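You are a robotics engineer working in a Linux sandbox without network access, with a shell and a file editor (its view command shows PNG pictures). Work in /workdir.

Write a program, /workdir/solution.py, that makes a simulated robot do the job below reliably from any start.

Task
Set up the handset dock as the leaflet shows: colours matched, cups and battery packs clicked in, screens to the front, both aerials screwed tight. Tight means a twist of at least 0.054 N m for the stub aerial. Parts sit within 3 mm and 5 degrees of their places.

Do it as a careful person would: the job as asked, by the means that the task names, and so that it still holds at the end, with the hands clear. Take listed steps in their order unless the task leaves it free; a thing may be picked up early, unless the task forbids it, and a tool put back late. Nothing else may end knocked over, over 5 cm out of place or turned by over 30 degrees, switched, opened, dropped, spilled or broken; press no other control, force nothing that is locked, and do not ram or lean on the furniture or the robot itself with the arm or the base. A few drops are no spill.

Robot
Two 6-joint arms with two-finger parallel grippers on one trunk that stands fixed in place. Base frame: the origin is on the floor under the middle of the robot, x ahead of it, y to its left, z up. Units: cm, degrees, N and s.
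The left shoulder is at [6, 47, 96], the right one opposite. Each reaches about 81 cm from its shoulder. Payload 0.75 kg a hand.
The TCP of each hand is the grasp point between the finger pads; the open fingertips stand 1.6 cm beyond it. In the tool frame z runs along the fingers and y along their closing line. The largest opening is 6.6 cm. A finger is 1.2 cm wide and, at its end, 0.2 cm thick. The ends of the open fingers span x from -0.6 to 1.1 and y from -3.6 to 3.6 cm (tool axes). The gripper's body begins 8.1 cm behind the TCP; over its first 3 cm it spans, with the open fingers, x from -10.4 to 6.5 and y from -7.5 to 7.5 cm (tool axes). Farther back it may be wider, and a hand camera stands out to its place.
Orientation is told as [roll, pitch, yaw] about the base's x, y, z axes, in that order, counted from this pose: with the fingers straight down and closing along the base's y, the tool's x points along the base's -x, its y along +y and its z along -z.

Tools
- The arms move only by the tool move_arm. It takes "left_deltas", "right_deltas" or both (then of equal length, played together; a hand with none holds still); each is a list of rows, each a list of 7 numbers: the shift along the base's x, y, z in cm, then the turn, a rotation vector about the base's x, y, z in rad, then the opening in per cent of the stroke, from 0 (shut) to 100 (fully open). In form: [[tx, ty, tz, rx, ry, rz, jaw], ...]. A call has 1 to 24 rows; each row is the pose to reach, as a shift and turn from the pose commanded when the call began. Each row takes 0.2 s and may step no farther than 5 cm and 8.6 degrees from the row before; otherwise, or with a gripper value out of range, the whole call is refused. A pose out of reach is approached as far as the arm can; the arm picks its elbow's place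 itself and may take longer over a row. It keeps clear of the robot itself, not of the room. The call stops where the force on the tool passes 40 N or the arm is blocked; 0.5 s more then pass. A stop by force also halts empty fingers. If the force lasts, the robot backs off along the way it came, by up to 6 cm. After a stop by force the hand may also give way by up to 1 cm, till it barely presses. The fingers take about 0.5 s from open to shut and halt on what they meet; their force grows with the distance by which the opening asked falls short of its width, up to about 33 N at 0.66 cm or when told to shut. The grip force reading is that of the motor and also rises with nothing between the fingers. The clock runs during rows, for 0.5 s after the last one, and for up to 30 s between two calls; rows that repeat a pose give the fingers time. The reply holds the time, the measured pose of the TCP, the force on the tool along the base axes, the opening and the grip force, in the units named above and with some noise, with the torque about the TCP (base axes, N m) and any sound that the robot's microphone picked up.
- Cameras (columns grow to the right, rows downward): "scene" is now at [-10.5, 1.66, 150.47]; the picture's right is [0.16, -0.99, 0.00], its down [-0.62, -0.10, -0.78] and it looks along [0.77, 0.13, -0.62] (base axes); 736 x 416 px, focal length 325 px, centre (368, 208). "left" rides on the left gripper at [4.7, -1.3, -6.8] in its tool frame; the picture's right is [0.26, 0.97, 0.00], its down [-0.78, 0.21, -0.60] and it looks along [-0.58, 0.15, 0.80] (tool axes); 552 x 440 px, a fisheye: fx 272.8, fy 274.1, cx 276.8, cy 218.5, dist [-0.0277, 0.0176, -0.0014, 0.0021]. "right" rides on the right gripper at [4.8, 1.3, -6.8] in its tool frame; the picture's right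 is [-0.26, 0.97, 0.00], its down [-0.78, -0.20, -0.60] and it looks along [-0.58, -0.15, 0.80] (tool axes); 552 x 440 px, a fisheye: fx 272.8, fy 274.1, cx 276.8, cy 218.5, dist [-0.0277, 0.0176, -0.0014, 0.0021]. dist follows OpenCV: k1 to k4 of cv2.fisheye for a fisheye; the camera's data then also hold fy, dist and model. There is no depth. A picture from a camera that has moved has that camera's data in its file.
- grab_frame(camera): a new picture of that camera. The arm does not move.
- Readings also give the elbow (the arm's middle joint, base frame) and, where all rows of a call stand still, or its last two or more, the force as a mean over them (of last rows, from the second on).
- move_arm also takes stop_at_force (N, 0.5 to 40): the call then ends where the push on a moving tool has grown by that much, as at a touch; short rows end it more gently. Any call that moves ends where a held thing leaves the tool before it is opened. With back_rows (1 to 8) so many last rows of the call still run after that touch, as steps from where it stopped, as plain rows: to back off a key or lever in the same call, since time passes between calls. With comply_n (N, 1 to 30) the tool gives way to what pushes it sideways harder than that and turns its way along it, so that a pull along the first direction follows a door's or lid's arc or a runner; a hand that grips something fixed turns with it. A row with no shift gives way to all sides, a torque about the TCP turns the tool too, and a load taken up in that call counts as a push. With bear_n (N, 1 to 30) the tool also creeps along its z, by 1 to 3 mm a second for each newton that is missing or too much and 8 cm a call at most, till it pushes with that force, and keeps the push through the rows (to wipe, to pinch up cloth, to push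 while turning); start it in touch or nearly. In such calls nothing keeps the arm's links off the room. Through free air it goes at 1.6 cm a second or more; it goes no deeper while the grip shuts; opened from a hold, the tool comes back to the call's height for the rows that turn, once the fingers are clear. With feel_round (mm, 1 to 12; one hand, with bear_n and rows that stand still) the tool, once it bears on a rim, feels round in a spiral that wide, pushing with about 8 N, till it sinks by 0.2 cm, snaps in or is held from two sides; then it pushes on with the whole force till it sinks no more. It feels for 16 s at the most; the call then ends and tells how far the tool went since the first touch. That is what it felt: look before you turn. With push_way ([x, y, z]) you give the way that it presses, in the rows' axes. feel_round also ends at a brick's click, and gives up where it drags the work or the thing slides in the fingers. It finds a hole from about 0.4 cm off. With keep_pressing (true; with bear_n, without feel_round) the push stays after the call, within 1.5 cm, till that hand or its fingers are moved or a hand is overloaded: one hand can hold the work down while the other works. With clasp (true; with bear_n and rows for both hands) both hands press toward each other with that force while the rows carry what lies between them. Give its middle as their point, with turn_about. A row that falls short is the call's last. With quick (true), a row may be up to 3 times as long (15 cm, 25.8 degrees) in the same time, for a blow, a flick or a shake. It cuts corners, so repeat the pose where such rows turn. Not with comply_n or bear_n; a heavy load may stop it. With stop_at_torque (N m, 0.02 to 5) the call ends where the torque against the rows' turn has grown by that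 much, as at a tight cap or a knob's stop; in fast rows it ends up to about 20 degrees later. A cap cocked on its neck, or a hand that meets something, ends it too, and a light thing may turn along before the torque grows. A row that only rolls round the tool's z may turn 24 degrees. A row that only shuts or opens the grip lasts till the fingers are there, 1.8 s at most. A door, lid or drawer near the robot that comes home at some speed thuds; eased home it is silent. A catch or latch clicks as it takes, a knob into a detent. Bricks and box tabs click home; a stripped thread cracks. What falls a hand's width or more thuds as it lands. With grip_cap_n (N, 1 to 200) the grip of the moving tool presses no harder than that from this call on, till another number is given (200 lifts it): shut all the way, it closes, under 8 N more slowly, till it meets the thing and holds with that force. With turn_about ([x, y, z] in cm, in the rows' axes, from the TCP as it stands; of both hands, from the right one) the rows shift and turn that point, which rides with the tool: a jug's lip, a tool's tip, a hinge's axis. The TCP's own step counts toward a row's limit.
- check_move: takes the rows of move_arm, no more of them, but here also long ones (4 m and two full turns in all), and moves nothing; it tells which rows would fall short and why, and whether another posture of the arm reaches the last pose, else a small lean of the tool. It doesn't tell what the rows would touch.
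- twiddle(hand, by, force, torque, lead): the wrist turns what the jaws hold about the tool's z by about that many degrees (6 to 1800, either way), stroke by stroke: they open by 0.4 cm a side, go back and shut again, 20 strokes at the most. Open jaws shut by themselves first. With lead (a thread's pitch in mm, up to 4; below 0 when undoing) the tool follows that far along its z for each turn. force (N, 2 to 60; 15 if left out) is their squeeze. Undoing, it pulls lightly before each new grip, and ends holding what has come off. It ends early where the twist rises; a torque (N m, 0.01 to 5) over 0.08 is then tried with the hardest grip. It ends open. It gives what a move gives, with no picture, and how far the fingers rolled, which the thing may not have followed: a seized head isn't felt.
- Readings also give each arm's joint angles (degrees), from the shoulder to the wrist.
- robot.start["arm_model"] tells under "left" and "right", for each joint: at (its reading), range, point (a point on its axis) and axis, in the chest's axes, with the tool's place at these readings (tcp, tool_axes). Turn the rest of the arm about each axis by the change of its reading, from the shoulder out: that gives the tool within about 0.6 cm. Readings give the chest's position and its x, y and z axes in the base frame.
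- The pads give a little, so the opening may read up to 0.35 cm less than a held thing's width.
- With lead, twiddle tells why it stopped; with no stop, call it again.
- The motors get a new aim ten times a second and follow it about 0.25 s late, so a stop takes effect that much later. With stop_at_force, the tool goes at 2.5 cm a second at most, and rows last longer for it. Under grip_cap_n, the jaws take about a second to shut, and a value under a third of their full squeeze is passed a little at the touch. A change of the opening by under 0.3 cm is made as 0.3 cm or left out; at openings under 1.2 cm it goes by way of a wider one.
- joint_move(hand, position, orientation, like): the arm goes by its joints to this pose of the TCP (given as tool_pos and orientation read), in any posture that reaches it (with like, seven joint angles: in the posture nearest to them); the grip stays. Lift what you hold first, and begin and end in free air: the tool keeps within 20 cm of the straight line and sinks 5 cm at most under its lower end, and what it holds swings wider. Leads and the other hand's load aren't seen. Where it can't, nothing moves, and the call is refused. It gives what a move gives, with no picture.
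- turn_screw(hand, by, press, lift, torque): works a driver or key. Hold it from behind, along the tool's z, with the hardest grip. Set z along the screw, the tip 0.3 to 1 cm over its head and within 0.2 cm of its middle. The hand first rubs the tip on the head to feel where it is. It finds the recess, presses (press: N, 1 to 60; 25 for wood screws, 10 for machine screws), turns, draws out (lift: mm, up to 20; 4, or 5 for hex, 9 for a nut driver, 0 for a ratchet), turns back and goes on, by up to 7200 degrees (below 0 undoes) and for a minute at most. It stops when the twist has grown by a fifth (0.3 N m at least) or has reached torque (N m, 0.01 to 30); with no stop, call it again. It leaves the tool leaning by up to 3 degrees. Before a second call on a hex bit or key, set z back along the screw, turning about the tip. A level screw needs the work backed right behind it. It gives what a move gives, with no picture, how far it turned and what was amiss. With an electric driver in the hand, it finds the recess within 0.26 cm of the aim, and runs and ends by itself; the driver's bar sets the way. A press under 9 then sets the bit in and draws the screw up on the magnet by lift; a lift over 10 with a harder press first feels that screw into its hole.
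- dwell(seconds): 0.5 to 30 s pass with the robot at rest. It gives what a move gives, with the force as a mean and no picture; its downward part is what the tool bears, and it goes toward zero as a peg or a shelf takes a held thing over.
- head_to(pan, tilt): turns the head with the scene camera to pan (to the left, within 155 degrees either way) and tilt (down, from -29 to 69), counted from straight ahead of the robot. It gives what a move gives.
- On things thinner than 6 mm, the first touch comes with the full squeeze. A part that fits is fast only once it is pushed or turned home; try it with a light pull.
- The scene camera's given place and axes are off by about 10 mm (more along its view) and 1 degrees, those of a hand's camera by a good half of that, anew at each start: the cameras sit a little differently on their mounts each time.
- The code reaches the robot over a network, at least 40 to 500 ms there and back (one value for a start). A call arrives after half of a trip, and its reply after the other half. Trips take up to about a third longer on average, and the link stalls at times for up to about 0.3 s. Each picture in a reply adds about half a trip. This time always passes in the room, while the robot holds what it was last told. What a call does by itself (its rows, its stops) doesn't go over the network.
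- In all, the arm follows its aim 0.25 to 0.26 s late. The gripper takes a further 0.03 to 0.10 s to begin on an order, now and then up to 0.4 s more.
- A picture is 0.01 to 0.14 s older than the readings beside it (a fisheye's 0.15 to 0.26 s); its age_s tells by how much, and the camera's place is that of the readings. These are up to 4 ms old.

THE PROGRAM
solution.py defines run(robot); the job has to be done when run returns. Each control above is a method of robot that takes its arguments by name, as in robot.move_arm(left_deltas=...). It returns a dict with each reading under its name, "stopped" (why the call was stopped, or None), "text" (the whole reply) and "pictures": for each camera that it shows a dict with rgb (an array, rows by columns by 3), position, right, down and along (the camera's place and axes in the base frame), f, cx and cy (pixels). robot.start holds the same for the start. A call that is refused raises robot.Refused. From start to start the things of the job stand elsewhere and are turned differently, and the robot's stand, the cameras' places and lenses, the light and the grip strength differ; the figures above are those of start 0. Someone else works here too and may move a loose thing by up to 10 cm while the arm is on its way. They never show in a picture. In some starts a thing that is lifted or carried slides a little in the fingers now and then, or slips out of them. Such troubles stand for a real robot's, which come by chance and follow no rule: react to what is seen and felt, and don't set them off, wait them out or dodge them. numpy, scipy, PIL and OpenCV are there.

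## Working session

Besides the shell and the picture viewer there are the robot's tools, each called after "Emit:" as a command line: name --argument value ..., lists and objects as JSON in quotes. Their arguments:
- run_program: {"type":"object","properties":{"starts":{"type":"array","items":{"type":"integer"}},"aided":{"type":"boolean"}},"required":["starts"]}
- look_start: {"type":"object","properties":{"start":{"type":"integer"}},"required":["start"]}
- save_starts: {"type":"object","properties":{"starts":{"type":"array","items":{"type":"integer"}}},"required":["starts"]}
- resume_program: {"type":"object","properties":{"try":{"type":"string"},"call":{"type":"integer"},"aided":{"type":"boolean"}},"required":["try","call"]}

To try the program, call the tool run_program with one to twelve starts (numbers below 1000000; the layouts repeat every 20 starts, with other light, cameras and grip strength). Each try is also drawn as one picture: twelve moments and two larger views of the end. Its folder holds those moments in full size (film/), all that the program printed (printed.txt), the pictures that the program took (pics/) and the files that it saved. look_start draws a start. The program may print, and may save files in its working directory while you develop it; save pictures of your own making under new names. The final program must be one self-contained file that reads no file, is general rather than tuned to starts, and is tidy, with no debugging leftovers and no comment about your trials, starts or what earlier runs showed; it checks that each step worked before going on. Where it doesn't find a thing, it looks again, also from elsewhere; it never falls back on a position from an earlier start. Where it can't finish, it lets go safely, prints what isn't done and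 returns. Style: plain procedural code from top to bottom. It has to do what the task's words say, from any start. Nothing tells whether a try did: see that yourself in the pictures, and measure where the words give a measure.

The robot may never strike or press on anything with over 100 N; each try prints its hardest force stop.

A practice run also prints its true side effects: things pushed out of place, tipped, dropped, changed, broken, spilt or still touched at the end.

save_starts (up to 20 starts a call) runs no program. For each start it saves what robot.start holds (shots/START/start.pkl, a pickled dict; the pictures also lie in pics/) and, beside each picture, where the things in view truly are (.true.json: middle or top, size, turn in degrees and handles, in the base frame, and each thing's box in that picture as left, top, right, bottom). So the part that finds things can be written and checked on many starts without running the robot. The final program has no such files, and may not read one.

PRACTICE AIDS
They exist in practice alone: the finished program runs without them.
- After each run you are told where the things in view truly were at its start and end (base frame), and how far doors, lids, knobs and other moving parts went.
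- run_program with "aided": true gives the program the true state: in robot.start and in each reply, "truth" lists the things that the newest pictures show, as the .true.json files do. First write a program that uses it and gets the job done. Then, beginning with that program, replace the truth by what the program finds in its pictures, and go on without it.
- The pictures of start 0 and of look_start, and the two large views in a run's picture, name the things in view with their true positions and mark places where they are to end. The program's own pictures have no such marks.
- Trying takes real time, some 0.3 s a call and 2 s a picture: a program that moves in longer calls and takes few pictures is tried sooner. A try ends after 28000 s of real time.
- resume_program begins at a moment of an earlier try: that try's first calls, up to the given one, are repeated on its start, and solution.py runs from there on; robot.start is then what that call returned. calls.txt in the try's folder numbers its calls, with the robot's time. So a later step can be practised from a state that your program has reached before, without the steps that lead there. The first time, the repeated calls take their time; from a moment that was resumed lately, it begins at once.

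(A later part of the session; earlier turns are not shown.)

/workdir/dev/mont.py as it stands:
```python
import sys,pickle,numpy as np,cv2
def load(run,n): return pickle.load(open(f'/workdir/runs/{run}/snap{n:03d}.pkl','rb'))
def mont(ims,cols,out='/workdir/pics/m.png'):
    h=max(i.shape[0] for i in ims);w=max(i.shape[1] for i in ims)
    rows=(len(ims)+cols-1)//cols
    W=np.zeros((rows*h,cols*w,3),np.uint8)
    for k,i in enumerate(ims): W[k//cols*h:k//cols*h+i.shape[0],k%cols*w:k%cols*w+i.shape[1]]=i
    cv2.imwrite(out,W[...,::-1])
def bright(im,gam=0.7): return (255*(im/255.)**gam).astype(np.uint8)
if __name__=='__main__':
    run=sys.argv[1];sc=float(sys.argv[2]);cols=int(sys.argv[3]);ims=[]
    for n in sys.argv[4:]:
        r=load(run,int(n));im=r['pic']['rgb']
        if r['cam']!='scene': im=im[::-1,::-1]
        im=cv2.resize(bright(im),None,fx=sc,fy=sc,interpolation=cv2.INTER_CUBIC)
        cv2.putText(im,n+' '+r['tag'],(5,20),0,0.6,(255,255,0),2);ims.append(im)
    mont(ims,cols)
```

```bash
cd /workdir; cat > dev/l.sh <<'EOF'
# usage: l.sh RUN_startS [from-pattern] [max lines] ; shows the log after the survey
awk -v p="${2:-plan}" '$0~p{on=1} on' /workdir/runs/$1*/log.txt | grep -v guess | sed -e 's/ cpu[0-9]*//; s/  */ /g; s/\[ /[/g; s/ \]/]/g; s/ cam \[.*//' | cut -c1-${4:-210} | head -${3:-150}
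EOF
sh dev/l.sh 014_start10 plan 170
```

```text
[67 142s] plan green cup right total 1.75 pick 0.0 place 0.0 to [-12.5 -12. 2.1] [0. 0. 1.] grasp [0. 0. 1.78] dir [0. 0. -1.] [0. -0. -1.] [54. 40. 83. 4. 57. 114.]
[69 161s] fit 75 [69] | green cup 0.65 138 [-0.1 0.01 0.01] [-0. 0. 0.]
[69 161s] TRUTH green cup [6.5 -24.5 2.1] mine-true [0.03 0.09 0.01] yaw -3.0 tilt 0
[73 164s] fit 76 [73] | green cup 0.69 152 [-0. 0.08 0.02] [-0. 0. -0.3]
[73 164s] TRUTH green cup [6.5 -24.5 2.1] mine-true [0.03 0.17 0.03] yaw -3.0 tilt 0
[81 174s] fit 77 [81] | green cup 0.71 124 [0.01 -0. 0.08] [-0.4 -0.3 0.7]
[81 174s] TRUTH green cup [-12.4 -11.5 7.8] mine-true [0. 0.09 0.12] yaw 31.0 tilt 1
[86 179s] down [-0.03 -0.02 0.16] [-0.1 0.4 -0.1] F [-5. -7. 8.] M [-0.06, -0.25, -0.06] gap 3.67
[87 180s] down [-0.02 -0.01 0.16] [-0.1 0.4 -0.1] F [-3. -4. 10.] M [-0.23, -0.01, 0.01] gap 3.67
[92 185s] fit 78 [92] | green cup 0.58 140 [-0. -0.16 0.] [-0. 0. -0.6]
[92 185s] TRUTH green cup [-12.6 -12. 2.1] mine-true [0.1 -0.07 0.] yaw 30.0 tilt 0
[92 185s] fit 79 [92] | green cup 0.58 140 [0.02 0.09 0.] [-0. 0. -1.1]
[92 185s] TRUTH green cup [-12.6 -12. 2.1] mine-true [0.1 -0.08 0.] yaw 30.0 tilt 0
[92 185s] fit 80 [92] | green cup 0.46 88 [0.08 0.12 0.] [0. -0. -1.4]
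[92 185s] TRUTH green cup [-12.6 -12. 2.1] mine-true [0.16 -0.05 0.] yaw 30.0 tilt 0
[92 185s] fit 81 [92] | green cup 0.46 88 [0.08 0.12 0.] [0. -0. -1.4]
[92 185s] TRUTH green cup [-12.6 -12. 2.1] mine-true [0.16 -0.05 0.] yaw 30.0 tilt 0
[92 185s] fit 82 [92] | green cup 0.23 151 [-0.03 0.04 -0.] [0. 0. -1.3]
[92 185s] TRUTH green cup [-12.6 -12. 2.1] mine-true [0.05 -0.12 -0.] yaw 30.0 tilt 0
[92 185s] fit 83 [92] | green cup 0.36 113 [-0.21 0.2 -0.01] [0. 0. 1.7]
[92 185s] TRUTH green cup [-12.6 -12. 2.1] mine-true [0.16 -0.43 -0.21] yaw 30.0 tilt 0
[92 185s] fit 84 [92] | green cup 0.43 135 [-0.22 0.21 -0.01] [0. 0. 1.8]
[92 185s] TRUTH green cup [-12.6 -12. 2.1] mine-true [0.15 -0.43 -0.21] yaw 30.0 tilt 0
[92 185s] fit 85 [92] | green cup 0.27 166 [-0.21 0.22 -0.01] [0. -0. 1.7]
[92 185s] TRUTH green cup [-12.6 -12. 2.1] mine-true [0.16 -0.42 -0.21] yaw 30.0 tilt 0
[92 185s] fit 86 [92] | green cup 0.57 137 [-0.21 0.2 -0.01] [0. 0. 2.2]
[92 185s] TRUTH green cup [-12.6 -12. 2.1] mine-true [0.16 -0.43 -0.21] yaw 30.0 tilt 0
[92 185s] fit 87 [92] | green cup 0.29 107 [0.18 0.19 -0.01] [-0. -0. 1.5]
[92 185s] TRUTH green cup [-12.6 -12. 2.1] mine-true [0.63 0.61 0.99] yaw 30.0 tilt 0
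[92 185s] fit 88 [92] | green cup 0.35 130 [0.17 0.18 -0.01] [-0. -0. 1.6]
[92 185s] TRUTH green cup [-12.6 -12. 2.1] mine-true [0.62 0.59 0.99] yaw 30.0 tilt 0
[92 185s] fit 89 [92] | green cup 0.32 140 [0.17 0.18 -0.01] [-0.1 -0. 1.6]
[92 185s] TRUTH green cup [-12.6 -12. 2.1] mine-true [0.62 0.59 0.99] yaw 30.0 tilt 0
[92 185s] fit 90 [92] | green cup 0.29 107 [0.18 0.19 -0.01] [-0. -0. 1.5]
[92 185s] TRUTH green cup [-12.6 -12. 2.1] mine-true [0.63 0.61 0.99] yaw 30.0 tilt 0
[92 185s] fit 91 [92] | green cup 0.17 154 [0.17 -0.16 0.] [-0. 0. -0.8]
[92 185s] TRUTH green cup [-12.6 -12. 2.1] mine-true [-0.64 1.23 0.] yaw 30.0 tilt 0
[92 185s] fit 92 [92] | green cup 0.14 102 [0.13 0.03 0.] [-0. 0. 0.7]
[92 185s] TRUTH green cup [-12.6 -12. 2.1] mine-true [-0.68 1.42 0.] yaw 30.0 tilt 0
[92 185s] fit 93 [92] | green cup 0.14 102 [0.13 0.03 0.] [-0. 0. 0.7]
[92 185s] TRUTH green cup [-12.6 -12. 2.1] mine-true [-0.68 1.42 0.] yaw 30.0 tilt 0
[92 185s] fit 94 [92] | green cup 0.11 166 [0.2 -0.11 0.] [0. -0. 1.]
[92 185s] TRUTH green cup [-12.6 -12. 2.1] mine-true [-0.61 1.29 0.] yaw 30.0 tilt 0
[92 185s] fit 95 [92] | green cup 0.08 155 [-0.06 -0.15 0.] [0. -0. -0.7]
[92 185s] TRUTH green cup [-12.6 -12. 2.1] mine-true [1.62 -3.09 -0.2] yaw 30.0 tilt 0
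[92 185s] fit 96 [92] | green cup 0.11 168 [-0.06 -0.16 0.] [0. -0. -0.8]
[92 185s] TRUTH green cup [-12.6 -12. 2.1] mine-true [1.62 -3.1 -0.2] yaw 30.0 tilt 0
[92 185s] fit 97 [92] | green cup 0.16 196 [-0.03 -0.13 0.] [0. -0. -0.2]
[92 185s] TRUTH green cup [-12.6 -12. 2.1] mine-true [1.66 -3.08 -0.2] yaw 30.0 tilt 0
[92 185s] fit 98 [92] | green cup 0.11 171 [-0.11 -0.04 -0.] [0. -0. -0.4]
[92 185s] TRUTH green cup [-12.6 -12. 2.1] mine-true [1.57 -2.98 -0.2] yaw 30.0 tilt 0
[122 249s] fit 99 [104, 94, 106, 113] | green cup 0.85 738 [0. -0.05 0.01] [-0. 0. 0.6]
[122 249s] fit 100 [104, 94, 106, 113] | green cup 0.78 514 [-0.01 -0.03 0.] [-0. 0. 0.8]
[122 249s] fit 101 [104, 94, 106, 113] | green cup 0.66 525 [0. -0.03 0.] [-0. -0. 0.8]
[122 249s] fit 102 [104, 94, 106, 113] | green cup 0.62 734 [0. -0.04 0.01] [0. 0. 0.3]
[122 249s] fit 103 [104, 94, 106, 113] | green cup 0.54 581 [0.08 0.47 0.02] [0. -0. 7.6]
[122 249s] fit 104 [104, 94, 106, 113] | green cup 0.53 653 [-0.07 0.33 0.04] [-0. -0. 1.9]
[122 249s] fit 105 [104, 94, 106, 113] | green cup 0.55 674 [-0.01 0.38 0.03] [-0. -0. 1.1]
[122 249s] fit 106 [104, 94, 106, 113] | green cup 0.57 610 [0. 0.37 0.02] [-0. -0. 1.6]
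[122 249s] plan green cup left total 0.21 pick 0.01 place 0.02 to [-0. 1. 4.34] [0. -0. 1.] grasp [0. -0.01 1.78] dir [0.13 -0.22 -0.97] [0. -0.26 -0.97] [-42. 46. 69. -11. 53. 49.]
[125 258s] fit 107 [125] | green cup 0.74 211 [-0.01 0.03 -0.01] [-0. -0. -0.3]
[125 258s] TRUTH green cup [-12.6 -12. 2.1] mine-true [0.04 0.07 0.] yaw 30.0 tilt 0
[129 261s] fit 108 [129] | green cup 0.67 196 [0.1 -0.14 0.01] [-0. -0. 0.2]
[129 261s] TRUTH green cup [-12.6 -12. 2.1] mine-true [0.14 -0.08 0.02] yaw 30.0 tilt 0
[139 272s] fit 109 [139] | green cup 0.63 155 [-0.02 0.18 0.06] [0.3 -0. 0.6] | dock 0.89 138 [-0.03 0. 0.] [-0. 0. 0.1]
[139 272s] TRUTH green cup [0.4 1. 9.2] mine-true [-0.03 0.04 0.1] yaw 1.0 tilt 1
[139 272s] TRUTH dock [0. 0. 2.] mine-true [-0.03 0. -0.01] yaw 0.0 tilt 0
[139 272s] ATTEMPT green cup left 0 [-1. 1.]
[143 276s] fit 110 [143] | green cup 0.52 164 [-0.01 0.03 0.07] [0.3 0.4 0.1] | dock 0.93 139 [0.02 0.02 -0.01] [-0. 0. -0.1]
[143 276s] TRUTH green cup [0.2 0.7 6.2] mine-true [-0.09 0.05 0.13] yaw -1.0 tilt 6
[143 276s] TRUTH dock [0. 0. 2.] mine-true [-0.01 0.02 -0.02] yaw 0.0 tilt 0
[143 276s] fit 111 [143] | green cup 0.54 164 [-0.03 0.03 0.28] [9.7 0.6 0.6]
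[143 276s] TRUTH green cup [0.2 0.7 6.2] mine-true [-0.09 0.07 0.08] yaw -1.0 tilt 6
[143 276s] fit 112 [143] | green cup 0.51 167 [-0.03 -0.08 0.26] [8.8 0.7 0.6]
[143 276s] TRUTH green cup [0.2 0.7 6.2] mine-true [-0.09 0.08 0.04] yaw -1.0 tilt 6
[143 276s] fit 113 [143] | green cup 0.53 163 [-0.02 -0.01 0.11] [9.9 0.7 0.7]
[143 276s] TRUTH green cup [0.2 0.7 6.2] mine-true [-0.1 0.06 0.08] yaw -1.0 tilt 6
[143 276s] fit 114 [143] | green cup 0.54 163 [-0.03 0.22 0.19] [11.4 0.7 0.8]
[143 276s] TRUTH green cup [0.2 0.7 6.2] mine-true [-0.09 0.07 0.08] yaw -1.0 tilt 6
[145 279s] ATTEMPT green cup left 1 [1. -1.]
[149 283s] fit 115 [149] | green cup 0.58 137 [0.02 0.07 0.03] [-0.2 -0.3 -0.1] | dock 0.91 240 [0.01 0.01 -0.] [-0. 0. -0.]
[149 283s] TRUTH green cup [0. 1.2 6.2] mine-true [-0.01 0.15 0.06] yaw 0.0 tilt 5
[149 283s] TRUTH dock [0. 0. 2.] mine-true [-0. 0.03 -0.02] yaw 0.0 tilt 0
[149 283s] fit 116 [149] | green cup 0.60 139 [0.02 -0.2 -0.06] [6.4 -0.6 -0.5]
[149 283s] TRUTH green cup [0. 1.2 6.2] mine-true [0. 0.16 0.08] yaw 0.0 tilt 5
[149 283s] fit 117 [149] | green cup 0.52 143 [0.04 -0.09 0.12] [9.6 -0.4 -1.]
[149 283s] TRUTH green cup [0. 1.2 6.2] mine-true [0.01 0.21 0.04] yaw 0.0 tilt 5
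[149 283s] fit 118 [149] | green cup 0.52 143 [0.06 0.08 0.36] [9.4 -0.4 -1.]
[149 283s] TRUTH green cup [0. 1.2 6.2] mine-true [0.01 0.2 0.04] yaw 0.0 tilt 5
[149 283s] fit 119 [149] | green cup 0.52 142 [0.04 0.04 0.1] [8.5 -0.4 -0.9]
[149 283s] TRUTH green cup [0. 1.2 6.2] mine-true [0.01 0.2 0.05] yaw 0.0 tilt 5
[151 286s] ATTEMPT green cup left 2 [-1. -1.]
[155 289s] fit 120 [155] | green cup 0.68 156 [0.02 -0.01 0.01] [0.1 0.2 0.2] | dock 0.92 262 [0. -0.01 -0.] [-0. 0. 0.]
[155 289s] TRUTH green cup [0. 1.2 6.] mine-true [0.01 0.16 0.1] yaw 0.0 tilt 6
[155 289s] TRUTH dock [0. 0. 2.] mine-true [0. 0.02 -0.02] yaw 0.0 tilt 0
[160 294s] hover [0.27 0.3 1.07] [2.6 -4.6 -0.2] F [9. -7. -4.] gap 3.67
[161 295s] push 1 0.35 0.63 0 0 [0.2 0.42 0.73] [3. -4.4 -0.] F [-8. 8. 1.] gap 3.67
[162 296s] push 1 0.35 0.38 0 0 [0.28 0.35 0.6] [2.9 -4.6 0.] F [-2. 0. 2.] gap 3.67
[163 297s] push 1 0.35 0.33 2.5 0 [0.24 0.39 0.45] [3.1 -4.4 -0.] F [-6. 4. 5.] gap 3.67
[164 298s] push 1 0 0.23 3 0.7 [0.26 0.36 0.44] [3.1 -4.4 -0.] F [7. -1. 9.] gap 3.67
[165 299s] push 1 0 0.23 3 1.6 [-0.06 0.02 0.26] [2.8 -4.2 0.1] F [7. 1. 4.] gap 3.7
[166 300s] push 1 0 0.23 3 2.6 [-0.02 0.02 0.2] [2.5 -4.1 0.3] F [5. 8. 3.] gap 3.67
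[167 301s] push 0.5 0 0.20 3.5 2.0 [-0.05 -0. 0.18] [1.3 -1.9 0.3] F [-3. 10. 4.] gap 3.67
[168 302s] push 0 0 0.20 3.5 2.0 [-0.11 -0. 0.23] [-0.2 0.4 0.2] F [-3. 9. 4.] gap 3.67
[169 303s] push 0 0 0.00 4 0 [-0.08 0.08 0.13] [0.4 -0.3 -0.3] F [-1. 1. 10.] gap 3.67
[171 304s] press 7 [-0.03 0.13 0.16] [0.6 -0.2 -0.4] F [-4. 2. 10.] gap 3.67
[172 306s] press 11 [-0.02 0.12 0.13] [0.6 -0.3 -0.5] F [2. -4. 13.] gap 3.67
[173 307s] press 15 [-0.01 0.13 0.11] [0.8 -0.6 -0.5] F [4. -6. 15.] gap 3.67
[174 308s] !! move_arm None ['heard: snap']
[174 308s] press 19 [-0.01 0.14 0.] [0.9 -0.7 -0.5] F [3. -6. 17.] gap 3.7
[174 308s] CLICK
[175 308s] fit 121 [175] | green cup 0.65 134 [-0.01 -0.02 0.06] [-0.4 0.9 0.1] | dock 0.90 274 [-0.03 0.04 -0.] [-0. 0. 0.]
[175 308s] TRUTH green cup [0. 1. 4.3] mine-true [-0.04 0.11 0.09] yaw -1.0 tilt 0
[175 308s] TRUTH dock [0. 0. 2.] mine-true [-0.03 0.05 -0.03] yaw 0.0 tilt 0
[180 314s] fit 122 [180] | green cup 0.69 170 [-0.05 0.06 0.18] [0. 0.9 -0.7]
[180 314s] TRUTH green cup [0. 1. 4.3] mine-true [-0.08 0.12 0.21] yaw -1.0 tilt 0
[180 314s] plan blue cup right total 1.83 pick 0.0 place -0.0 to [-12.5 -12. 2.1] [0. 0. 1.] grasp [0. 0. 1.78] dir [0. -0. -1.] [-0. 0. -1.] [54. 41. 82. 4. 57. -66.]
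[183 323s] fit 123 [183] | blue cup 0.70 122 [-0.09 0.09 0.01] [-0. 0. 0.1]
[183 323s] TRUTH blue cup [6.5 -35. 2.1] mine-true [0.04 0.11 0.02] yaw 4.0 tilt 0
[188 327s] fit 124 [188] | blue cup 0.68 146 [0.04 0.07 0.01] [0. 0. -0.6]
[188 327s] TRUTH blue cup [6.5 -35. 2.1] mine-true [0.08 0.18 0.03] yaw 4.0 tilt 0
[196 341s] fit 125 [196] | blue cup 0.74 146 [0.02 -0.06 0.1] [0.6 0.1 0.6]
[196 341s] TRUTH blue cup [-12.4 -11.8 7.4] mine-true [0.04 -0.02 0.13] yaw 210.0 tilt 1
[200 345s] down [0.03 0.03 0.14] [0.1 -0.3 -0.1] F [-3. -5. 6.] M [0.07, 0.1, 0.02] gap 3.67
[201 346s] down [-0.01 0.02 0.13] [0.1 -0.2 -0.1] F [0. -1. 6.] M [-0.1, 0.25, 0.08] gap 3.67
[206 351s] fit 126 [206] | blue cup 0.77 139 [-0.01 0.02 0.01] [0. 0. -0.]
[206 351s] TRUTH blue cup [-12.5 -12.1 2.1] mine-true [0.02 0.07 0.01] yaw 210.0 tilt 0
[206 351s] plan blue cup left total 0.29 pick 0.01 place 0.02 to [-0.03 11.06 4.31] [-0. -0. 1.] grasp [0. 0.01 1.78] dir [0.13 -0.22 -0.97] [-0. 0.26 -0.97] [-43. 47. 68. 14. 74. -141.]
[210 362s] fit 127 [210] | blue cup 0.81 192 [-0.03 0.05 0.01] [-0. -0. 0.1]
[210 362s] TRUTH blue cup [-12.5 -12.1 2.1] mine-true [-0.01 0.12 0.01] yaw 210.0 tilt 0
[214 366s] fit 128 [214] | blue cup 0.80 203 [-0.05 0.03 -0.] [-0. -0. -0.]
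[214 366s] TRUTH blue cup [-12.5 -12.1 2.1] mine-true [-0.06 0.15 0.01] yaw 210.0 tilt 0
[221 378s] fit 129 [221] | blue cup 0.71 141 [-0. -0.04 0.1] [-0.1 -0.1 -0.5] | dock 0.69 149 [0. -0.08 0.] [0. -0. 0.2]
[221 378s] TRUTH blue cup [0.2 10.4 10.1] mine-true [-0.04 -0.02 0.03] yaw -1.0 tilt 2
[221 378s] TRUTH dock [0. 0. 2.] mine-true [-0.03 -0.03 -0.02] yaw 0.0 tilt 0
[221 378s] ATTEMPT blue cup left 0 [-1. 1.]
[225 381s] fit 130 [225] | blue cup 0.60 129 [-0.01 -0.01 -0.] [0.1 0. 0.1] | dock 0.45 132 [-0.01 0.01 -0.] [-0. -0. 0.]
[225 381s] TRUTH blue cup [0.2 10.8 6.1] mine-true [-0.04 -0.11 0.1] yaw 1.0 tilt 5
[225 381s] TRUTH dock [0. 0. 2.] mine-true [-0.04 -0.01 -0.03] yaw 0.0 tilt 0
[229 385s] hover [0.39 -0.46 1.13] [-3.2 -4.8 -0.1] F [-2. 2. 1.] gap 3.67
[230 386s] push 1 0.35 0.63 0 0 [0.43 -0.47 0.75] [-3.1 -4.8 -0.1] F [-3. 2. 0.] gap 3.67
[231 387s] push 1 0.35 0.38 0 0 [0.38 -0.37 0.46] [-2.8 -4.6 -0.2] F [2. -1. 2.] gap 3.67
[232 388s] push 1 0.35 0.33 2.5 0 [0.39 -0.39 0.44] [-2.8 -4.8 0.3] F [-2. 2. 8.] gap 3.67
[233 389s] push 1 0 0.23 3 0.7 [0.18 -0.34 0.38] [-3.6 -4.7 0.6] F [8. -8. 1.] gap 3.67
[234 390s] push 1 0 0.23 3 1.6 [0.07 -0.21 0.19] [-3.6 -4.7 0.7] F [10. -9. 8.] gap 3.67
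[235 391s] push 1 0 0.23 3 2.6 [0.06 -0.2 0.19] [-3.6 -4.6 0.8] F [8. -7. 4.] gap 3.67
[236 392s] push 0.5 0 0.20 3.5 2.0 [0.02 -0.06 0.19] [-1.8 -2.4 0.5] F [-4. 4. 4.] gap 3.67
[237 393s] push 0 0 0.20 3.5 2.0 [0. 0. 0.22] [-0.3 -0.3 0.2] F [-4. 2. 3.] gap 3.67
[238 394s] push 0 0 0.00 4 0 [0.02 -0.01 0.22] [-0.3 -0. 0.3] F [-8. 8. 10.] gap 3.67
[240 396s] press 7 [0.04 -0.06 0.13] [-0.4 -0. 0.3] F [1. 1. 11.] gap 3.67
[241 397s] press 11 [0.04 -0.09 0.1] [-0.6 -0.2 0.3] F [6. -4. 16.] gap 3.67
[242 398s] !! move_arm None ['heard: snap']
[242 398s] press 15 [0.03 -0.1 -0.] [-0.9 0.1 0.6] F [-1. 4. 18.] gap 3.67
[242 398s] CLICK
[243 398s] fit 131 [243] | blue cup 0.74 121 [0.03 -0.04 0.07] [0.6 -0. -0.1] | dock 0.43 121 [0.03 -0.05 -0.] [-0. -0. 0.]
[243 398s] TRUTH blue cup [0. 11. 4.3] mine-true [-0. -0.12 0.07] yaw 1.0 tilt 0
[243 398s] TRUTH dock [0. 0. 2.] mine-true [-0.01 -0.06 -0.03] yaw 0.0 tilt 0
[248 403s] fit 132 [248] | blue cup 0.67 136 [-0.06 -0.01 0.13] [0.5 3.3 0.3]
[248 403s] TRUTH blue cup [0. 11. 4.3] mine-true [-0.11 -0.07 0.14] yaw 1.0 tilt 0
[248 403s] plan yellow cup right total 1.92 pick 0.59 place 1.11 to [0.02 -9.05 4.35] [-0. -0. 1.] grasp [0. -0.15 2.66] dir [-0.01 0.26 -0.97] [-0. 0.26 -0.97] [42. 50. 58. 16. 61. 126.]
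[251 412s] fit 133 [251] | yellow cup 0.61 157 [-0.09 -0.06 -0.01] [0. 0. -0.7]
[251 412s] TRUTH yellow cup [-2. -30.5 2.1] mine-true [-0.04 -0.07 -0.] yaw 2.0 tilt 0
[255 415s] fit 134 [255] | yellow cup 0.57 156 [0.04 -0.01 -0.01] [0. 0. -0.1]
[255 415s] TRUTH yellow cup [-2. -30.5 2.1] mine-true [0. -0.07 -0.02] yaw 2.0 tilt 0
[255 415s] fit 135 [255] | yellow cup 0.57 156 [-0.07 0.07 -0.01] [0. 0. 0.5]
[255 415s] TRUTH yellow cup [-2. -30.5 2.1] mine-true [-0. -0.08 -0.01] yaw 2.0 tilt 0
[255 415s] fit 136 [255] | yellow cup 0.67 102 [0.07 0.06 -0.02] [0. -0. 0.9]
[255 415s] TRUTH yellow cup [-2. -30.5 2.1] mine-true [0.14 -0.08 -0.02] yaw 2.0 tilt 0
[255 415s] fit 137 [255] | yellow cup 0.67 102 [0.07 0.06 -0.02] [0. -0. 1.]
[255 415s] TRUTH yellow cup [-2. -30.5 2.1] mine-true [0.14 -0.08 -0.02] yaw 2.0 tilt 0
```

```bash
cd /workdir; python3 dev/off.py 014_start10 4 3 600 f76 f78 f110 f121 f132 f134
```

```text
(no output)
```

View /workdir/pics/m.png

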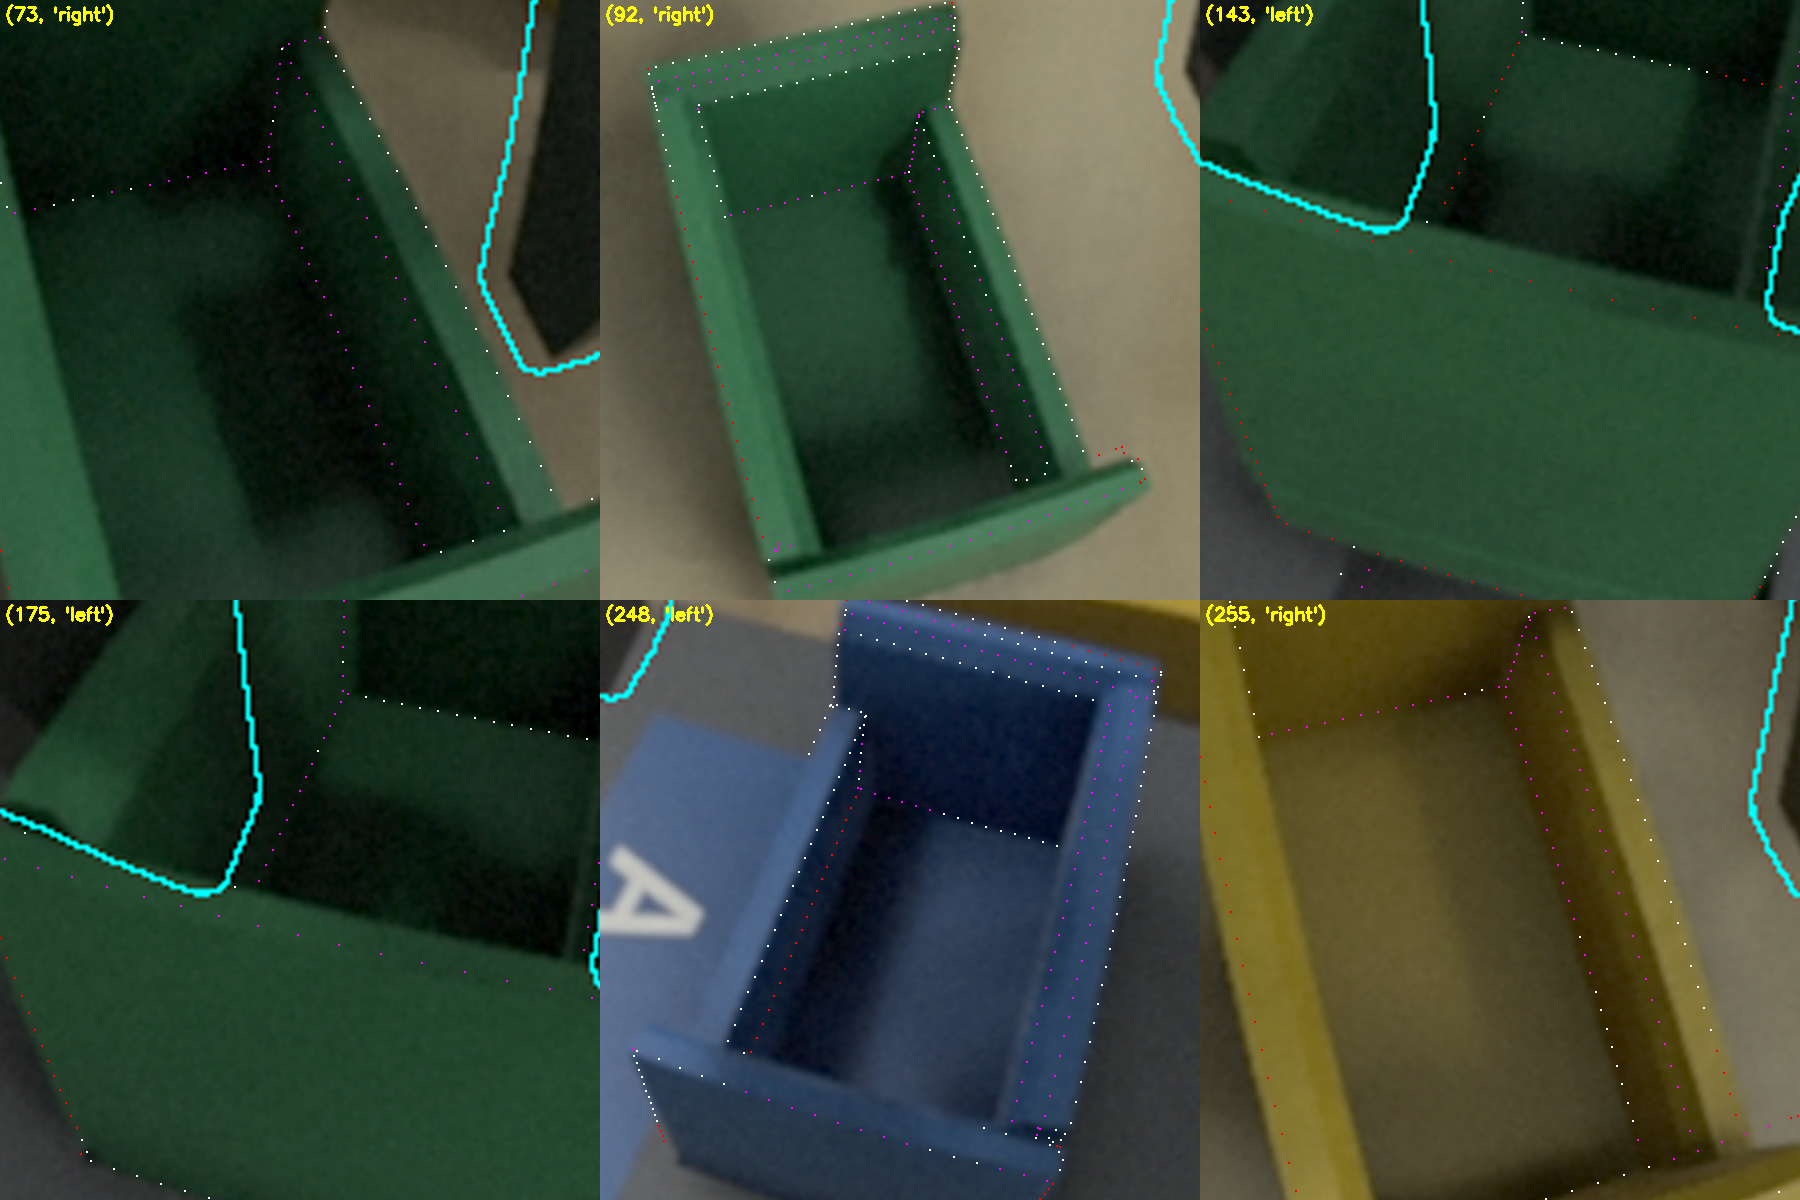

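```bash
cd /workdir; cat > dev/l.sh <<'EOF'
# usage: l.sh RUN_startS [from-pattern] [max lines] [exclude-pattern] ; shows the log after the survey
awk -v p="${2:-plan}" '$0~p{on=1} on' /workdir/runs/$1*/log.txt | grep -Ev "guess|${4:-zzz}" | sed -e 's/ cpu[0-9]*//; s/  */ /g; s/\[ /[/g; s/ \]/]/g; s/ cam \[.*//; s/-0\. /0. /g; s/\. / /g; s/\.\]/]/g' | cut -c1-210 | head -${3:-150}
EOF
sh dev/l.sh 014_start10 "plan yellow" 60 "fit|TRUTH"; echo;  sh dev/l.sh 014_start0 "plan" 100 "fit|TRUTH"
```

```text
[248 403s] plan yellow cup right total 1.92 pick 0.59 place 1.11 to [0.02 -9.05 4.35] [0 0 1] grasp [0 -0.15 2.66] dir [-0.01 0.26 -0.97] [0 0.26 -0.97] [42 50 58 16 61 126]
[257 418s] plan yellow cup right total 4.91 pick 1.48 place 0.41 to [-12.5 -6 3.1] [0 1 0] grasp [0 1.49 1.82] dir [0.01 -0.5 -0.87] [0 0.87 -0.5] [44 38 109 115 41 -145]
[280 450s] down [0.04 0.02 0] [0.2 0.1 0.1] F [-4 -4 5] M [-0.2, 0.08, -0.07] gap 3.67
[281 451s] down [0 0.04 0.02] [0 -0.1 -0] F [-4 -3 6] M [-0.23, 0.13, -0.07] gap 3.67
[286 456s] plan yellow cup left total 1.09 pick 0.08 place 0.89 to [0.02 -9.05 4.35] [0 0 1] grasp [0 -0.01 1.78] dir [0.03 -0.86 -0.5] [0 -0.5 -0.86] [-46 55 55 -24 48 -127]

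[67 135s] plan green cup right total 3.39 pick 0.53 place 0.02 to [-12.5 -6 2.1] [0 0 1] grasp [0 0.01 1.78] dir [0.03 0.5 -0.87] [0 0.5 -0.87] [40 44 83 39 39 -78]
[81 169s] plan green cup right total 3.35 pick 0.48 place 0.02 to [-12.5 -6 2.1] [0 0 1] grasp [0 0.01 1.78] dir [0.03 0.5 -0.87] [0 0.5 -0.87] [40 44 83 39 39 -78]
[103 199s] down [0.1 -0.04 0.02] [0.1 -0.1 -0.2] F [1 0 3] M [-0.07, 0.13, 0.0] gap 3.68
[104 200s] down [0.16 -0.01 0.02] [0.1 -0.3 -0.3] F [-3 -3 6] M [-0.16, 0.17, 0.05] gap 3.68
[109 204s] plan green cup left total 1.23 pick 0.08 place 1.01 to [0 1 4.34] [0 0 1] grasp [0 -0.01 1.79] dir [0 -0.71 -0.71] [0 -0.71 -0.71] [-31 63 46 -48 52 80]
[126 228s] ATTEMPT green cup left 0 [-1 1]
[131 233s] hover [0.38 -0.37 0.85] [-2.5 -4.6 -0.3] F [-13 8 2] gap 3.68
[132 234s] push 1 0.35 0.63 0 0 [0.47 -0.61 0.77] [-3.4 -4.8 -0] F [6 -5 0] gap 3.68
[133 235s] push 1 0.35 0.38 0 0 [0.52 -0.49 0.75] [-3.4 -4.7 -0.1] F [-2 0 0] gap 3.68
[134 236s] push 1 0.35 0.33 2.5 0 [0.55 -0.38 0.53] [-3.1 -5.1 -0.1] F [7 -2 8] gap 3.68
[135 237s] push 1 0 0.23 3 0.7 [0.36 0.08 0.44] [-2.3 -5.5 -0.8] F [14 -9 -2] gap 3.68
[136 238s] push 1 0 0.23 3 1.6 [0.35 0.07 0.39] [-2.5 -5.7 -0.8] F [-3 1 8] gap 3.68
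[137 239s] push 1 0 0.23 3 2.6 [0.34 0.09 0.4] [-2.3 -5.6 -0.8] F [-4 -2 6] gap 3.68
[138 240s] push 0.5 0 0.20 3.5 2.0 [0.31 0.11 0.45] [-0.8 -3.6 -0.8] F [-9 4 8] gap 3.68
[139 241s] push 0 0 0.20 3.5 2.0 [0.09 0.09 0.19] [0.6 -0.7 -0.5] F [-11 5 6] gap 3.68
[140 242s] push 0 0 0.00 4 0 [0.14 0.05 0.17] [0.5 -0.6 -0.6] F [-10 5 9] gap 3.68
[142 243s] press 7 [0.19 0.03 0.11] [0.5 -0.7 -0.4] F [-3 1 13] gap 3.68
[143 245s] !! move_arm None ['heard: snap']
[143 245s] press 11 [0.2 0.12 -0.07] [1.8 -1.8 -0.9] F [0 -3 13] gap 3.71
[143 245s] CLICK
[149 250s] plan blue cup right total 2.26 pick 0.31 place 0.01 to [-12.5 -6 2.1] [0 0 1] grasp [0 0.01 1.78] dir [-0.02 0.26 -0.97] [0 0.26 -0.97] [43 47 72 15 51 125]
[171 281s] down [0.08 0.17 0.17] [0.4 -0.2 0.2] F [-5 -4 5] M [-0.17, -0.06, -0.04] gap 3.68
[172 282s] down [0.14 0.23 0.18] [0.6 -0.2 -0.1] F [1 0 4] M [-0.07, 0.07, 0.03] gap 3.68
[177 287s] plan blue cup left total 0.31 pick 0.02 place 0.08 to [0.22 11.01 4.34] [0 0 1] grasp [0 -0.01 1.78] dir [0 -0.5 -0.87] [0 -0.5 -0.87] [-26 53 60 -33 55 -102]
[188 308s] !! move_arm stopped in row 4 (left hand): the held thing left the tool; the commanded pose is now the measured one ['stopped in row 4 (left hand): the held thing left the tool; the commanded pose is 
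[190 312s] LOST blue cup 0.0
[231 407s] plan blue cup left total 0.32 pick 0.02 place 0.08 to [0.22 11.01 4.34] [0 0 1] grasp [0 -0.01 1.78] dir [0.06 -0.5 -0.87] [0 -0.5 -0.87] [-26 53 60 -33 55 -102]
[245 427s] ATTEMPT blue cup left 0 [-1 1]
[252 434s] hover [0.24 -0.4 0.81] [-3 -4.4 -0.3] F [-1 0 -5] gap 3.68
[253 435s] push 1 0.35 0.63 0 0 [0.45 -0.31 0.75] [-2.7 -4.9 0.1] F [-2 0 1] gap 3.68
[254 436s] push 1 0.35 0.38 0 0 [0.65 -0.37 0.73] [-2.7 -5.1 0.4] F [-1 0 1] gap 3.68
[255 437s] push 1 0.35 0.33 2.5 0 [0.5 -0.31 0.53] [-2.6 -5 -0.3] F [1 0 6] gap 3.68
[256 438s] push 1 0 0.23 3 0.7 [0.17 0.11 0.37] [-2 -5.4 -0.5] F [12 -8 -2] gap 3.68
[257 439s] push 1 0 0.23 3 1.6 [0.13 0.12 0.27] [-2.1 -5.3 -0.5] F [0 -3 2] gap 3.68
[258 440s] push 1 0 0.23 3 2.6 [0.06 0.19 0.26] [-1.7 -5.1 -0.4] F [-1 -4 2] gap 3.68
[259 441s] push 0.5 0 0.20 3.5 2.0 [0.05 0.21 0.27] [-0.2 -2.9 -0.4] F [-6 -1 3] gap 3.68
[260 442s] push 0 0 0.20 3.5 2.0 [0.08 0.23 0.28] [0.9 -0.8 -0.6] F [-10 2 3] gap 3.68
[261 443s] push 0 0 0.00 4 0 [0.12 0.19 0.27] [0.9 -0.9 -0.6] F [-1 0 7] gap 3.68
[263 444s] press 7 [0.1 0.2 0.22] [1 -0.9 -0.7] F [-4 1 11] gap 3.68
[264 446s] press 11 [0.09 0.17 0.15] [1.8 -1.4 -1.1] F [3 -4 15] gap 3.68
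[265 447s] press 15 [0.11 0.22 0.13] [2.6 -2 -1.5] F [4 -6 17] gap 3.68
[266 448s] !! move_arm None ['heard: snap']
[266 448s] press 19 [0.15 0.27 0.02] [3.3 -2.5 -1.7] F [-1 -4 20] gap 3.7
[266 448s] CLICK
[272 454s] plan yellow cup right total 2.59 pick 0.52 place 0.04 to [-12.5 -6 2.1] [0 0 1] grasp [0 0 1.78] dir [0 0 -1] [0 0 -1] [47 55 55 1 70 137]
[290 480s] down [-0.11 -0.17 0.1] [-0.4 0.5 -0.3] F [-8 -11 5] M [-0.13, 0.02, -0.02] gap 3.68
[291 482s] down [-0.1 -0.15 0.1] [-0.4 0.4 -0.2] F [-2 -4 8] M [-0.24, 0.25, -0.04] gap 3.68
[296 486s] plan yellow cup right total 0.4 pick 0.04 place 0.22 to [0.17 -9.03 4.36] [0 0 1] grasp [0 0.01 1.79] dir [0 0.71 -0.71] [0 0.71 -0.71] [25 58 56 52 55 -92]
[312 508s] ATTEMPT yellow cup right 0 [-1 -1]
[322 517s] hover [0.38 0.34 1.11] [2.9 -4.7 0.2] F [6 3 -4] gap 3.68
[323 518s] push 1 0.35 0.63 0 0 [0.4 0.35 0.84] [2.8 -4.7 -0.1] F [-10 -6 2] gap 3.68
[324 519s] push 1 0.35 0.38 0 0 [0.54 0.36 0.61] [2.9 -5.1 -0.1] F [-3 -2 1] gap 3.68
[325 520s] push 1 0.35 0.33 2.5 0 [0.5 0.21 0.45] [2.3 -5.4 0.4] F [4 2 4] gap 3.68
[326 521s] push 1 0 0.23 3 0.7 [0.11 0.03 0.33] [1.9 -5.6 0.8] F [14 9 -4] gap 3.7
[327 522s] push 1 0 0.23 3 1.6 [0.1 0.02 0.32] [1.9 -5.7 0.7] F [3 5 2] gap 3.7
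[328 523s] push 1 0 0.23 3 2.6 [0.08 0.01 0.31] [1.9 -5.5 0.6] F [3 7 4] gap 3.7
[329 524s] push 0.5 0 0.20 3.5 2.0 [0.05 -0.06 0.35] [0.4 -3.3 0.4] F [-5 2 4] gap 3.68
[330 525s] push 0 0 0.20 3.5 2.0 [0.04 -0.05 0.29] [-0.8 -1.1 0.6] F [-8 0 5] gap 3.68
[331 526s] push 0 0 0.00 4 0 [0.05 -0.05 0.25] [-0.8 -0.8 0.6] F [-8 -3 7] gap 3.68
[333 528s] press 7 [0.01 -0.05 0.15] [-1.1 -1.1 0.7] F [1 2 10] gap 3.68
[334 529s] press 11 [0.04 -0.08 0.14] [-2.2 -2.1 1.2] F [6 6 14] gap 3.7
[335 530s] press 15 [0.05 -0.12 0.13] [-3 -2.7 1.5] F [3 7 18] gap 3.7
[336 531s] !! move_arm None ['heard: snap']
[336 531s] press 19 [0.07 -0.18 0.02] [-3.6 -2.9 1.7] F [5 9 21] gap 3.74
[336 531s] CLICK
```

```bash
cd /workdir; sh dev/l.sh 014_start10 "plan yellow cup left" 40 "TRUTH" | cut -c1-150 | (head -14; echo ...; tail -4); echo;  sh dev/l.sh 014_start0 "plan blue cup left" 16 ; grep -n "held thing" runs/014_start0/log.txt | cut -c1-900
```

```text
[286 456s] plan yellow cup left total 1.09 pick 0.08 place 0.89 to [0.02 -9.05 4.35] [0 0 1] grasp [0 -0.01 1.78] dir [0.03 -0.86 -0.5] [0 -0.5 -0.86]
[291 470s] fit 147 [291] | yellow cup 0.45 103 [0.08 -0.54 0] [0 0 -0.3]
[291 470s] fit 148 [291] | yellow cup 0.13 170 [-0.03 0.07 -0] [0 0 -2.5]
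[291 470s] fit 149 [291] | yellow cup 0.16 133 [-0.02 0.07 -0] [0 0 -2.8]
[291 470s] fit 150 [291] | yellow cup 0.12 169 [-0.03 0.07 0] [0 0 -2.6]
[291 470s] fit 151 [291] | yellow cup 0.12 182 [-0.03 0.09 -0] [0 0 -2.3]
[291 470s] fit 152 [291] | yellow cup 0.30 128 [-0.17 0.45 -0] [0 0 3.2]
[291 470s] fit 153 [291] | yellow cup 0.22 172 [-0.1 0.53 -0] [0 0 -1.3]
[291 470s] fit 154 [291] | yellow cup 0.28 141 [-0.09 0.53 -0] [0 0 -1.4]
[291 470s] fit 155 [291] | yellow cup 0.28 131 [-0.17 0.45 -0] [0 0 3.3]
[291 470s] fit 156 [291] | yellow cup 0.19 149 [0.36 0.45 -0] [0 0 6.7]
[291 470s] fit 157 [291] | yellow cup 0.34 140 [-0.19 0.53 0.01] [0 0 11.6]
[291 470s] fit 158 [291] | yellow cup 0.31 154 [-0.19 0.53 0.01] [0 0 11.7]
[291 470s] fit 159 [291] | yellow cup 0.29 208 [-0.16 -0.99 0.01] [0 0 7.3]
...

[177 287s] plan blue cup left total 0.31 pick 0.02 place 0.08 to [0.22 11.01 4.34] [0 0 1] grasp [0 -0.01 1.78] dir [0 -0.5 -0.87] [0 -0.5 -0.87] [-26 53 60 -33 55 -102]
[180 298s] fit 123 [180] | blue cup 0.89 156 [0.02 -0.03 0.01] [0 0 0.3]
[180 298s] TRUTH blue cup [-12.3 -5.7 2.1] mine-true [0.01 0.01 0.03] yaw 0.0 tilt 0
[184 302s] fit 124 [184] | blue cup 0.80 175 [0.01 0.03 0.01] [0 0 0.1]
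[184 302s] TRUTH blue cup [-12.3 -5.7 2.1] mine-true [0.01 0.03 0.04] yaw 0.0 tilt 0
[188 308s] !! move_arm stopped in row 4 (left hand): the held thing left the tool; the commanded pose is now the measured one ['stopped in row 4 (left hand): the held thing left the tool; the commanded pose is 
[190 312s] LOST blue cup 0.0
[197 326s] fit 125 [193] | blue cup 0.36 144 [-0.11 -0.98 0] [0 0 3.2]
[197 326s] fit 126 [193] | blue cup 0.40 103 [-0.12 -0.96 0] [0 0 3.3]
[197 326s] fit 127 [193] | blue cup 0.05 125 [0.15 0.28 -0] [0 0 -0.1]
[197 326s] fit 128 [193] | blue cup 0.37 142 [-0.12 -0.99 0] [0 0 4.4]
[197 326s] fit 129 [193] | blue cup 0.22 122 [0.34 -0.11 0] [0 0 3.3]
[197 326s] fit 130 [193] | blue cup 0.03 134 [0.31 -0.09 -0] [0 0 2.3]
[197 326s] fit 131 [193] | blue cup 0.09 170 [0.72 0.03 -0] [0 0 2.8]
[197 326s] fit 132 [193] | blue cup 0.23 133 [0.33 -0.04 0] [0 0 3.3]
[197 326s] fit 133 [193] | blue cup 0.21 193 [0.53 0.2 -0] [0 0 -1.3]
330:[188 308s cpu27]   !! move_arm stopped in row 4 (left hand): the held thing left the tool; the commanded pose is now the measured one ['stopped in row 4 (left hand): the held thing left the tool; the commanded pose is now the measured one']
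```

```bash
cd /workdir; sh dev/l.sh 014_start10 "plan yellow cup right total 4" 400 "zzz" | grep -v "\[291.*TRUTH" | cut -c1-150 | awk '!/\[291/ || n++<2' | head -40;  grep guess runs/014_start10/log.txt | tail -17 | cut -c1-140; python3 dev/off.py 014_start10 2 2 880 f146 f147
```

```text
[257 418s] plan yellow cup right total 4.91 pick 1.48 place 0.41 to [-12.5 -6 3.1] [0 1 0] grasp [0 1.49 1.82] dir [0.01 -0.5 -0.87] [0 0.87 -0.5] [44
[260 426s] fit 143 [260] | yellow cup 0.96 102 [-0.08 0.18 0.02] [0 0 0.3]
[260 426s] TRUTH yellow cup [-2 -30.5 2.1] mine-true [0.06 0.1 0] yaw 2.0 tilt 0
[264 430s] fit 144 [264] | yellow cup 0.94 99 [-0.01 0.02 0.01] [0 0 -0.1]
[264 430s] TRUTH yellow cup [-2 -30.5 2.1] mine-true [0.05 0.12 0.02] yaw 2.0 tilt 0
[275 446s] fit 145 [275] | yellow cup 0.95 78 [-0.02 -0.13 -0.05] [-0.1 0.4 0.3]
[275 446s] TRUTH yellow cup [-12.5 -6 8] mine-true [0.03 -0.06 -0] yaw 99.0 tilt 90
[280 450s] down [0.04 0.02 0] [0.2 0.1 0.1] F [-4 -4 5] M [-0.2, 0.08, -0.07] gap 3.67
[281 451s] down [0 0.04 0.02] [0 -0.1 -0] F [-4 -3 6] M [-0.23, 0.13, -0.07] gap 3.67
[286 456s] fit 146 [286] | yellow cup 0.92 97 [0.02 0.05 0.01] [0.1 0 2]
[286 456s] TRUTH yellow cup [-12.5 -5.9 3.1] mine-true [-0.03 -0.02 0.01] yaw -75.0 tilt 90
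[286 456s] plan yellow cup left total 1.09 pick 0.08 place 0.89 to [0.02 -9.05 4.35] [0 0 1] grasp [0 -0.01 1.78] dir [0.03 -0.86 -0.5] [0 -0.5 -0.86]
[291 470s] fit 147 [291] | yellow cup 0.45 103 [0.08 -0.54 0] [0 0 -0.3]
[291 470s] fit 148 [291] | yellow cup 0.13 170 [-0.03 0.07 -0] [0 0 -2.5]
[300 493s] fit 168 [297, 300] | yellow cup 0.42 317 [-0.15 -0.25 -0.01] [0 0 -3.3]
[300 493s] fit 169 [297, 300] | yellow cup 0.60 392 [-0.15 -0.25 -0.01] [0 -0.1 -2.5]
[300 493s] fit 170 [297, 300] | yellow cup 0.55 389 [-0.14 -0.25 -0.01] [0 -0.1 -2]
[300 493s] fit 171 [297, 300] | yellow cup 0.42 356 [-0.14 -0.26 -0.01] [0 0 -3]
[291 470s cpu34]    guess yellow cup [-11.67  -9.98   1.9 ] [-1. -0. -0.] 0.28 130.94 0.99 -21.73
[291 470s cpu34]    guess yellow cup [-11.32 -10.92   2.1 ] [0. 0. 1.] 0.19 149.43 0.98 -37.23
[291 470s cpu34]    guess yellow cup [-11.87 -10.84   2.11] [ 0.  0. -1.] 0.34 140.14 0.99 -15.58
[291 470s cpu34]    guess yellow cup [-11.87 -10.84   2.11] [-0. -0. -1.] 0.31 154.5 0.99 -21.73
[291 470s cpu34]    guess yellow cup [-11.84 -12.37   2.11] [0. 0. 1.] 0.29 208.36 0.99 -32.96
[291 470s cpu34]    guess yellow cup [-12.06 -13.15   1.9 ] [ 1. -0.  0.] 0.16 170.22 0.98 -48.09
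[291 470s cpu34]    guess yellow cup [-12.03 -12.95   1.9 ] [ 1. -0. -0.] 0.13 193.47 0.98 -58.78
[291 470s cpu34]    guess yellow cup [-12.08 -13.28   1.9 ] [-1.  0.  0.] 0.12 204.42 0.98 -64.81
[291 470s cpu34]    guess yellow cup [-12.03 -12.98   1.9 ] [-1.  0. -0.] 0.12 174.14 0.98 -56.6
[291 470s cpu34]    guess yellow cup [-11.94  -6.72   3.1 ] [ 0.  1. -0.] 0.15 119.68 0.97 -32.97
[291 470s cpu34]    guess yellow cup [-11.94  -6.7    3.1 ] [ 0. -1.  0.] 0.39 105.16 0.96 -5.87
[291 470s cpu34]    guess yellow cup [-11.98  -6.56   3.09] [-0.  1.  0.] 0.3 108.45 0.96 -15.33
[291 470s cpu34]    guess yellow cup [-11.93  -6.67   3.1 ] [-0. -1. -0.] 0.35 114.58 0.96 -10.33
[300 493s cpu35]    guess yellow cup [-12.26  -5.98   3.09] [ 0.  1. -0.] 0.42 317.03 0.95 -8.79
[300 493s cpu35]    guess yellow cup [-12.26  -5.98   3.09] [ 0. -1. -0.] 0.6 391.83 0.95 54.0
[300 493s cpu35]    guess yellow cup [-12.25  -5.98   3.09] [-0.  1. -0.] 0.55 388.81 0.94 35.66
[300 493s cpu35]    guess yellow cup [-12.24  -5.99   3.09] [-0. -1.  0.] 0.42 356.11 0.96 -9.03
```

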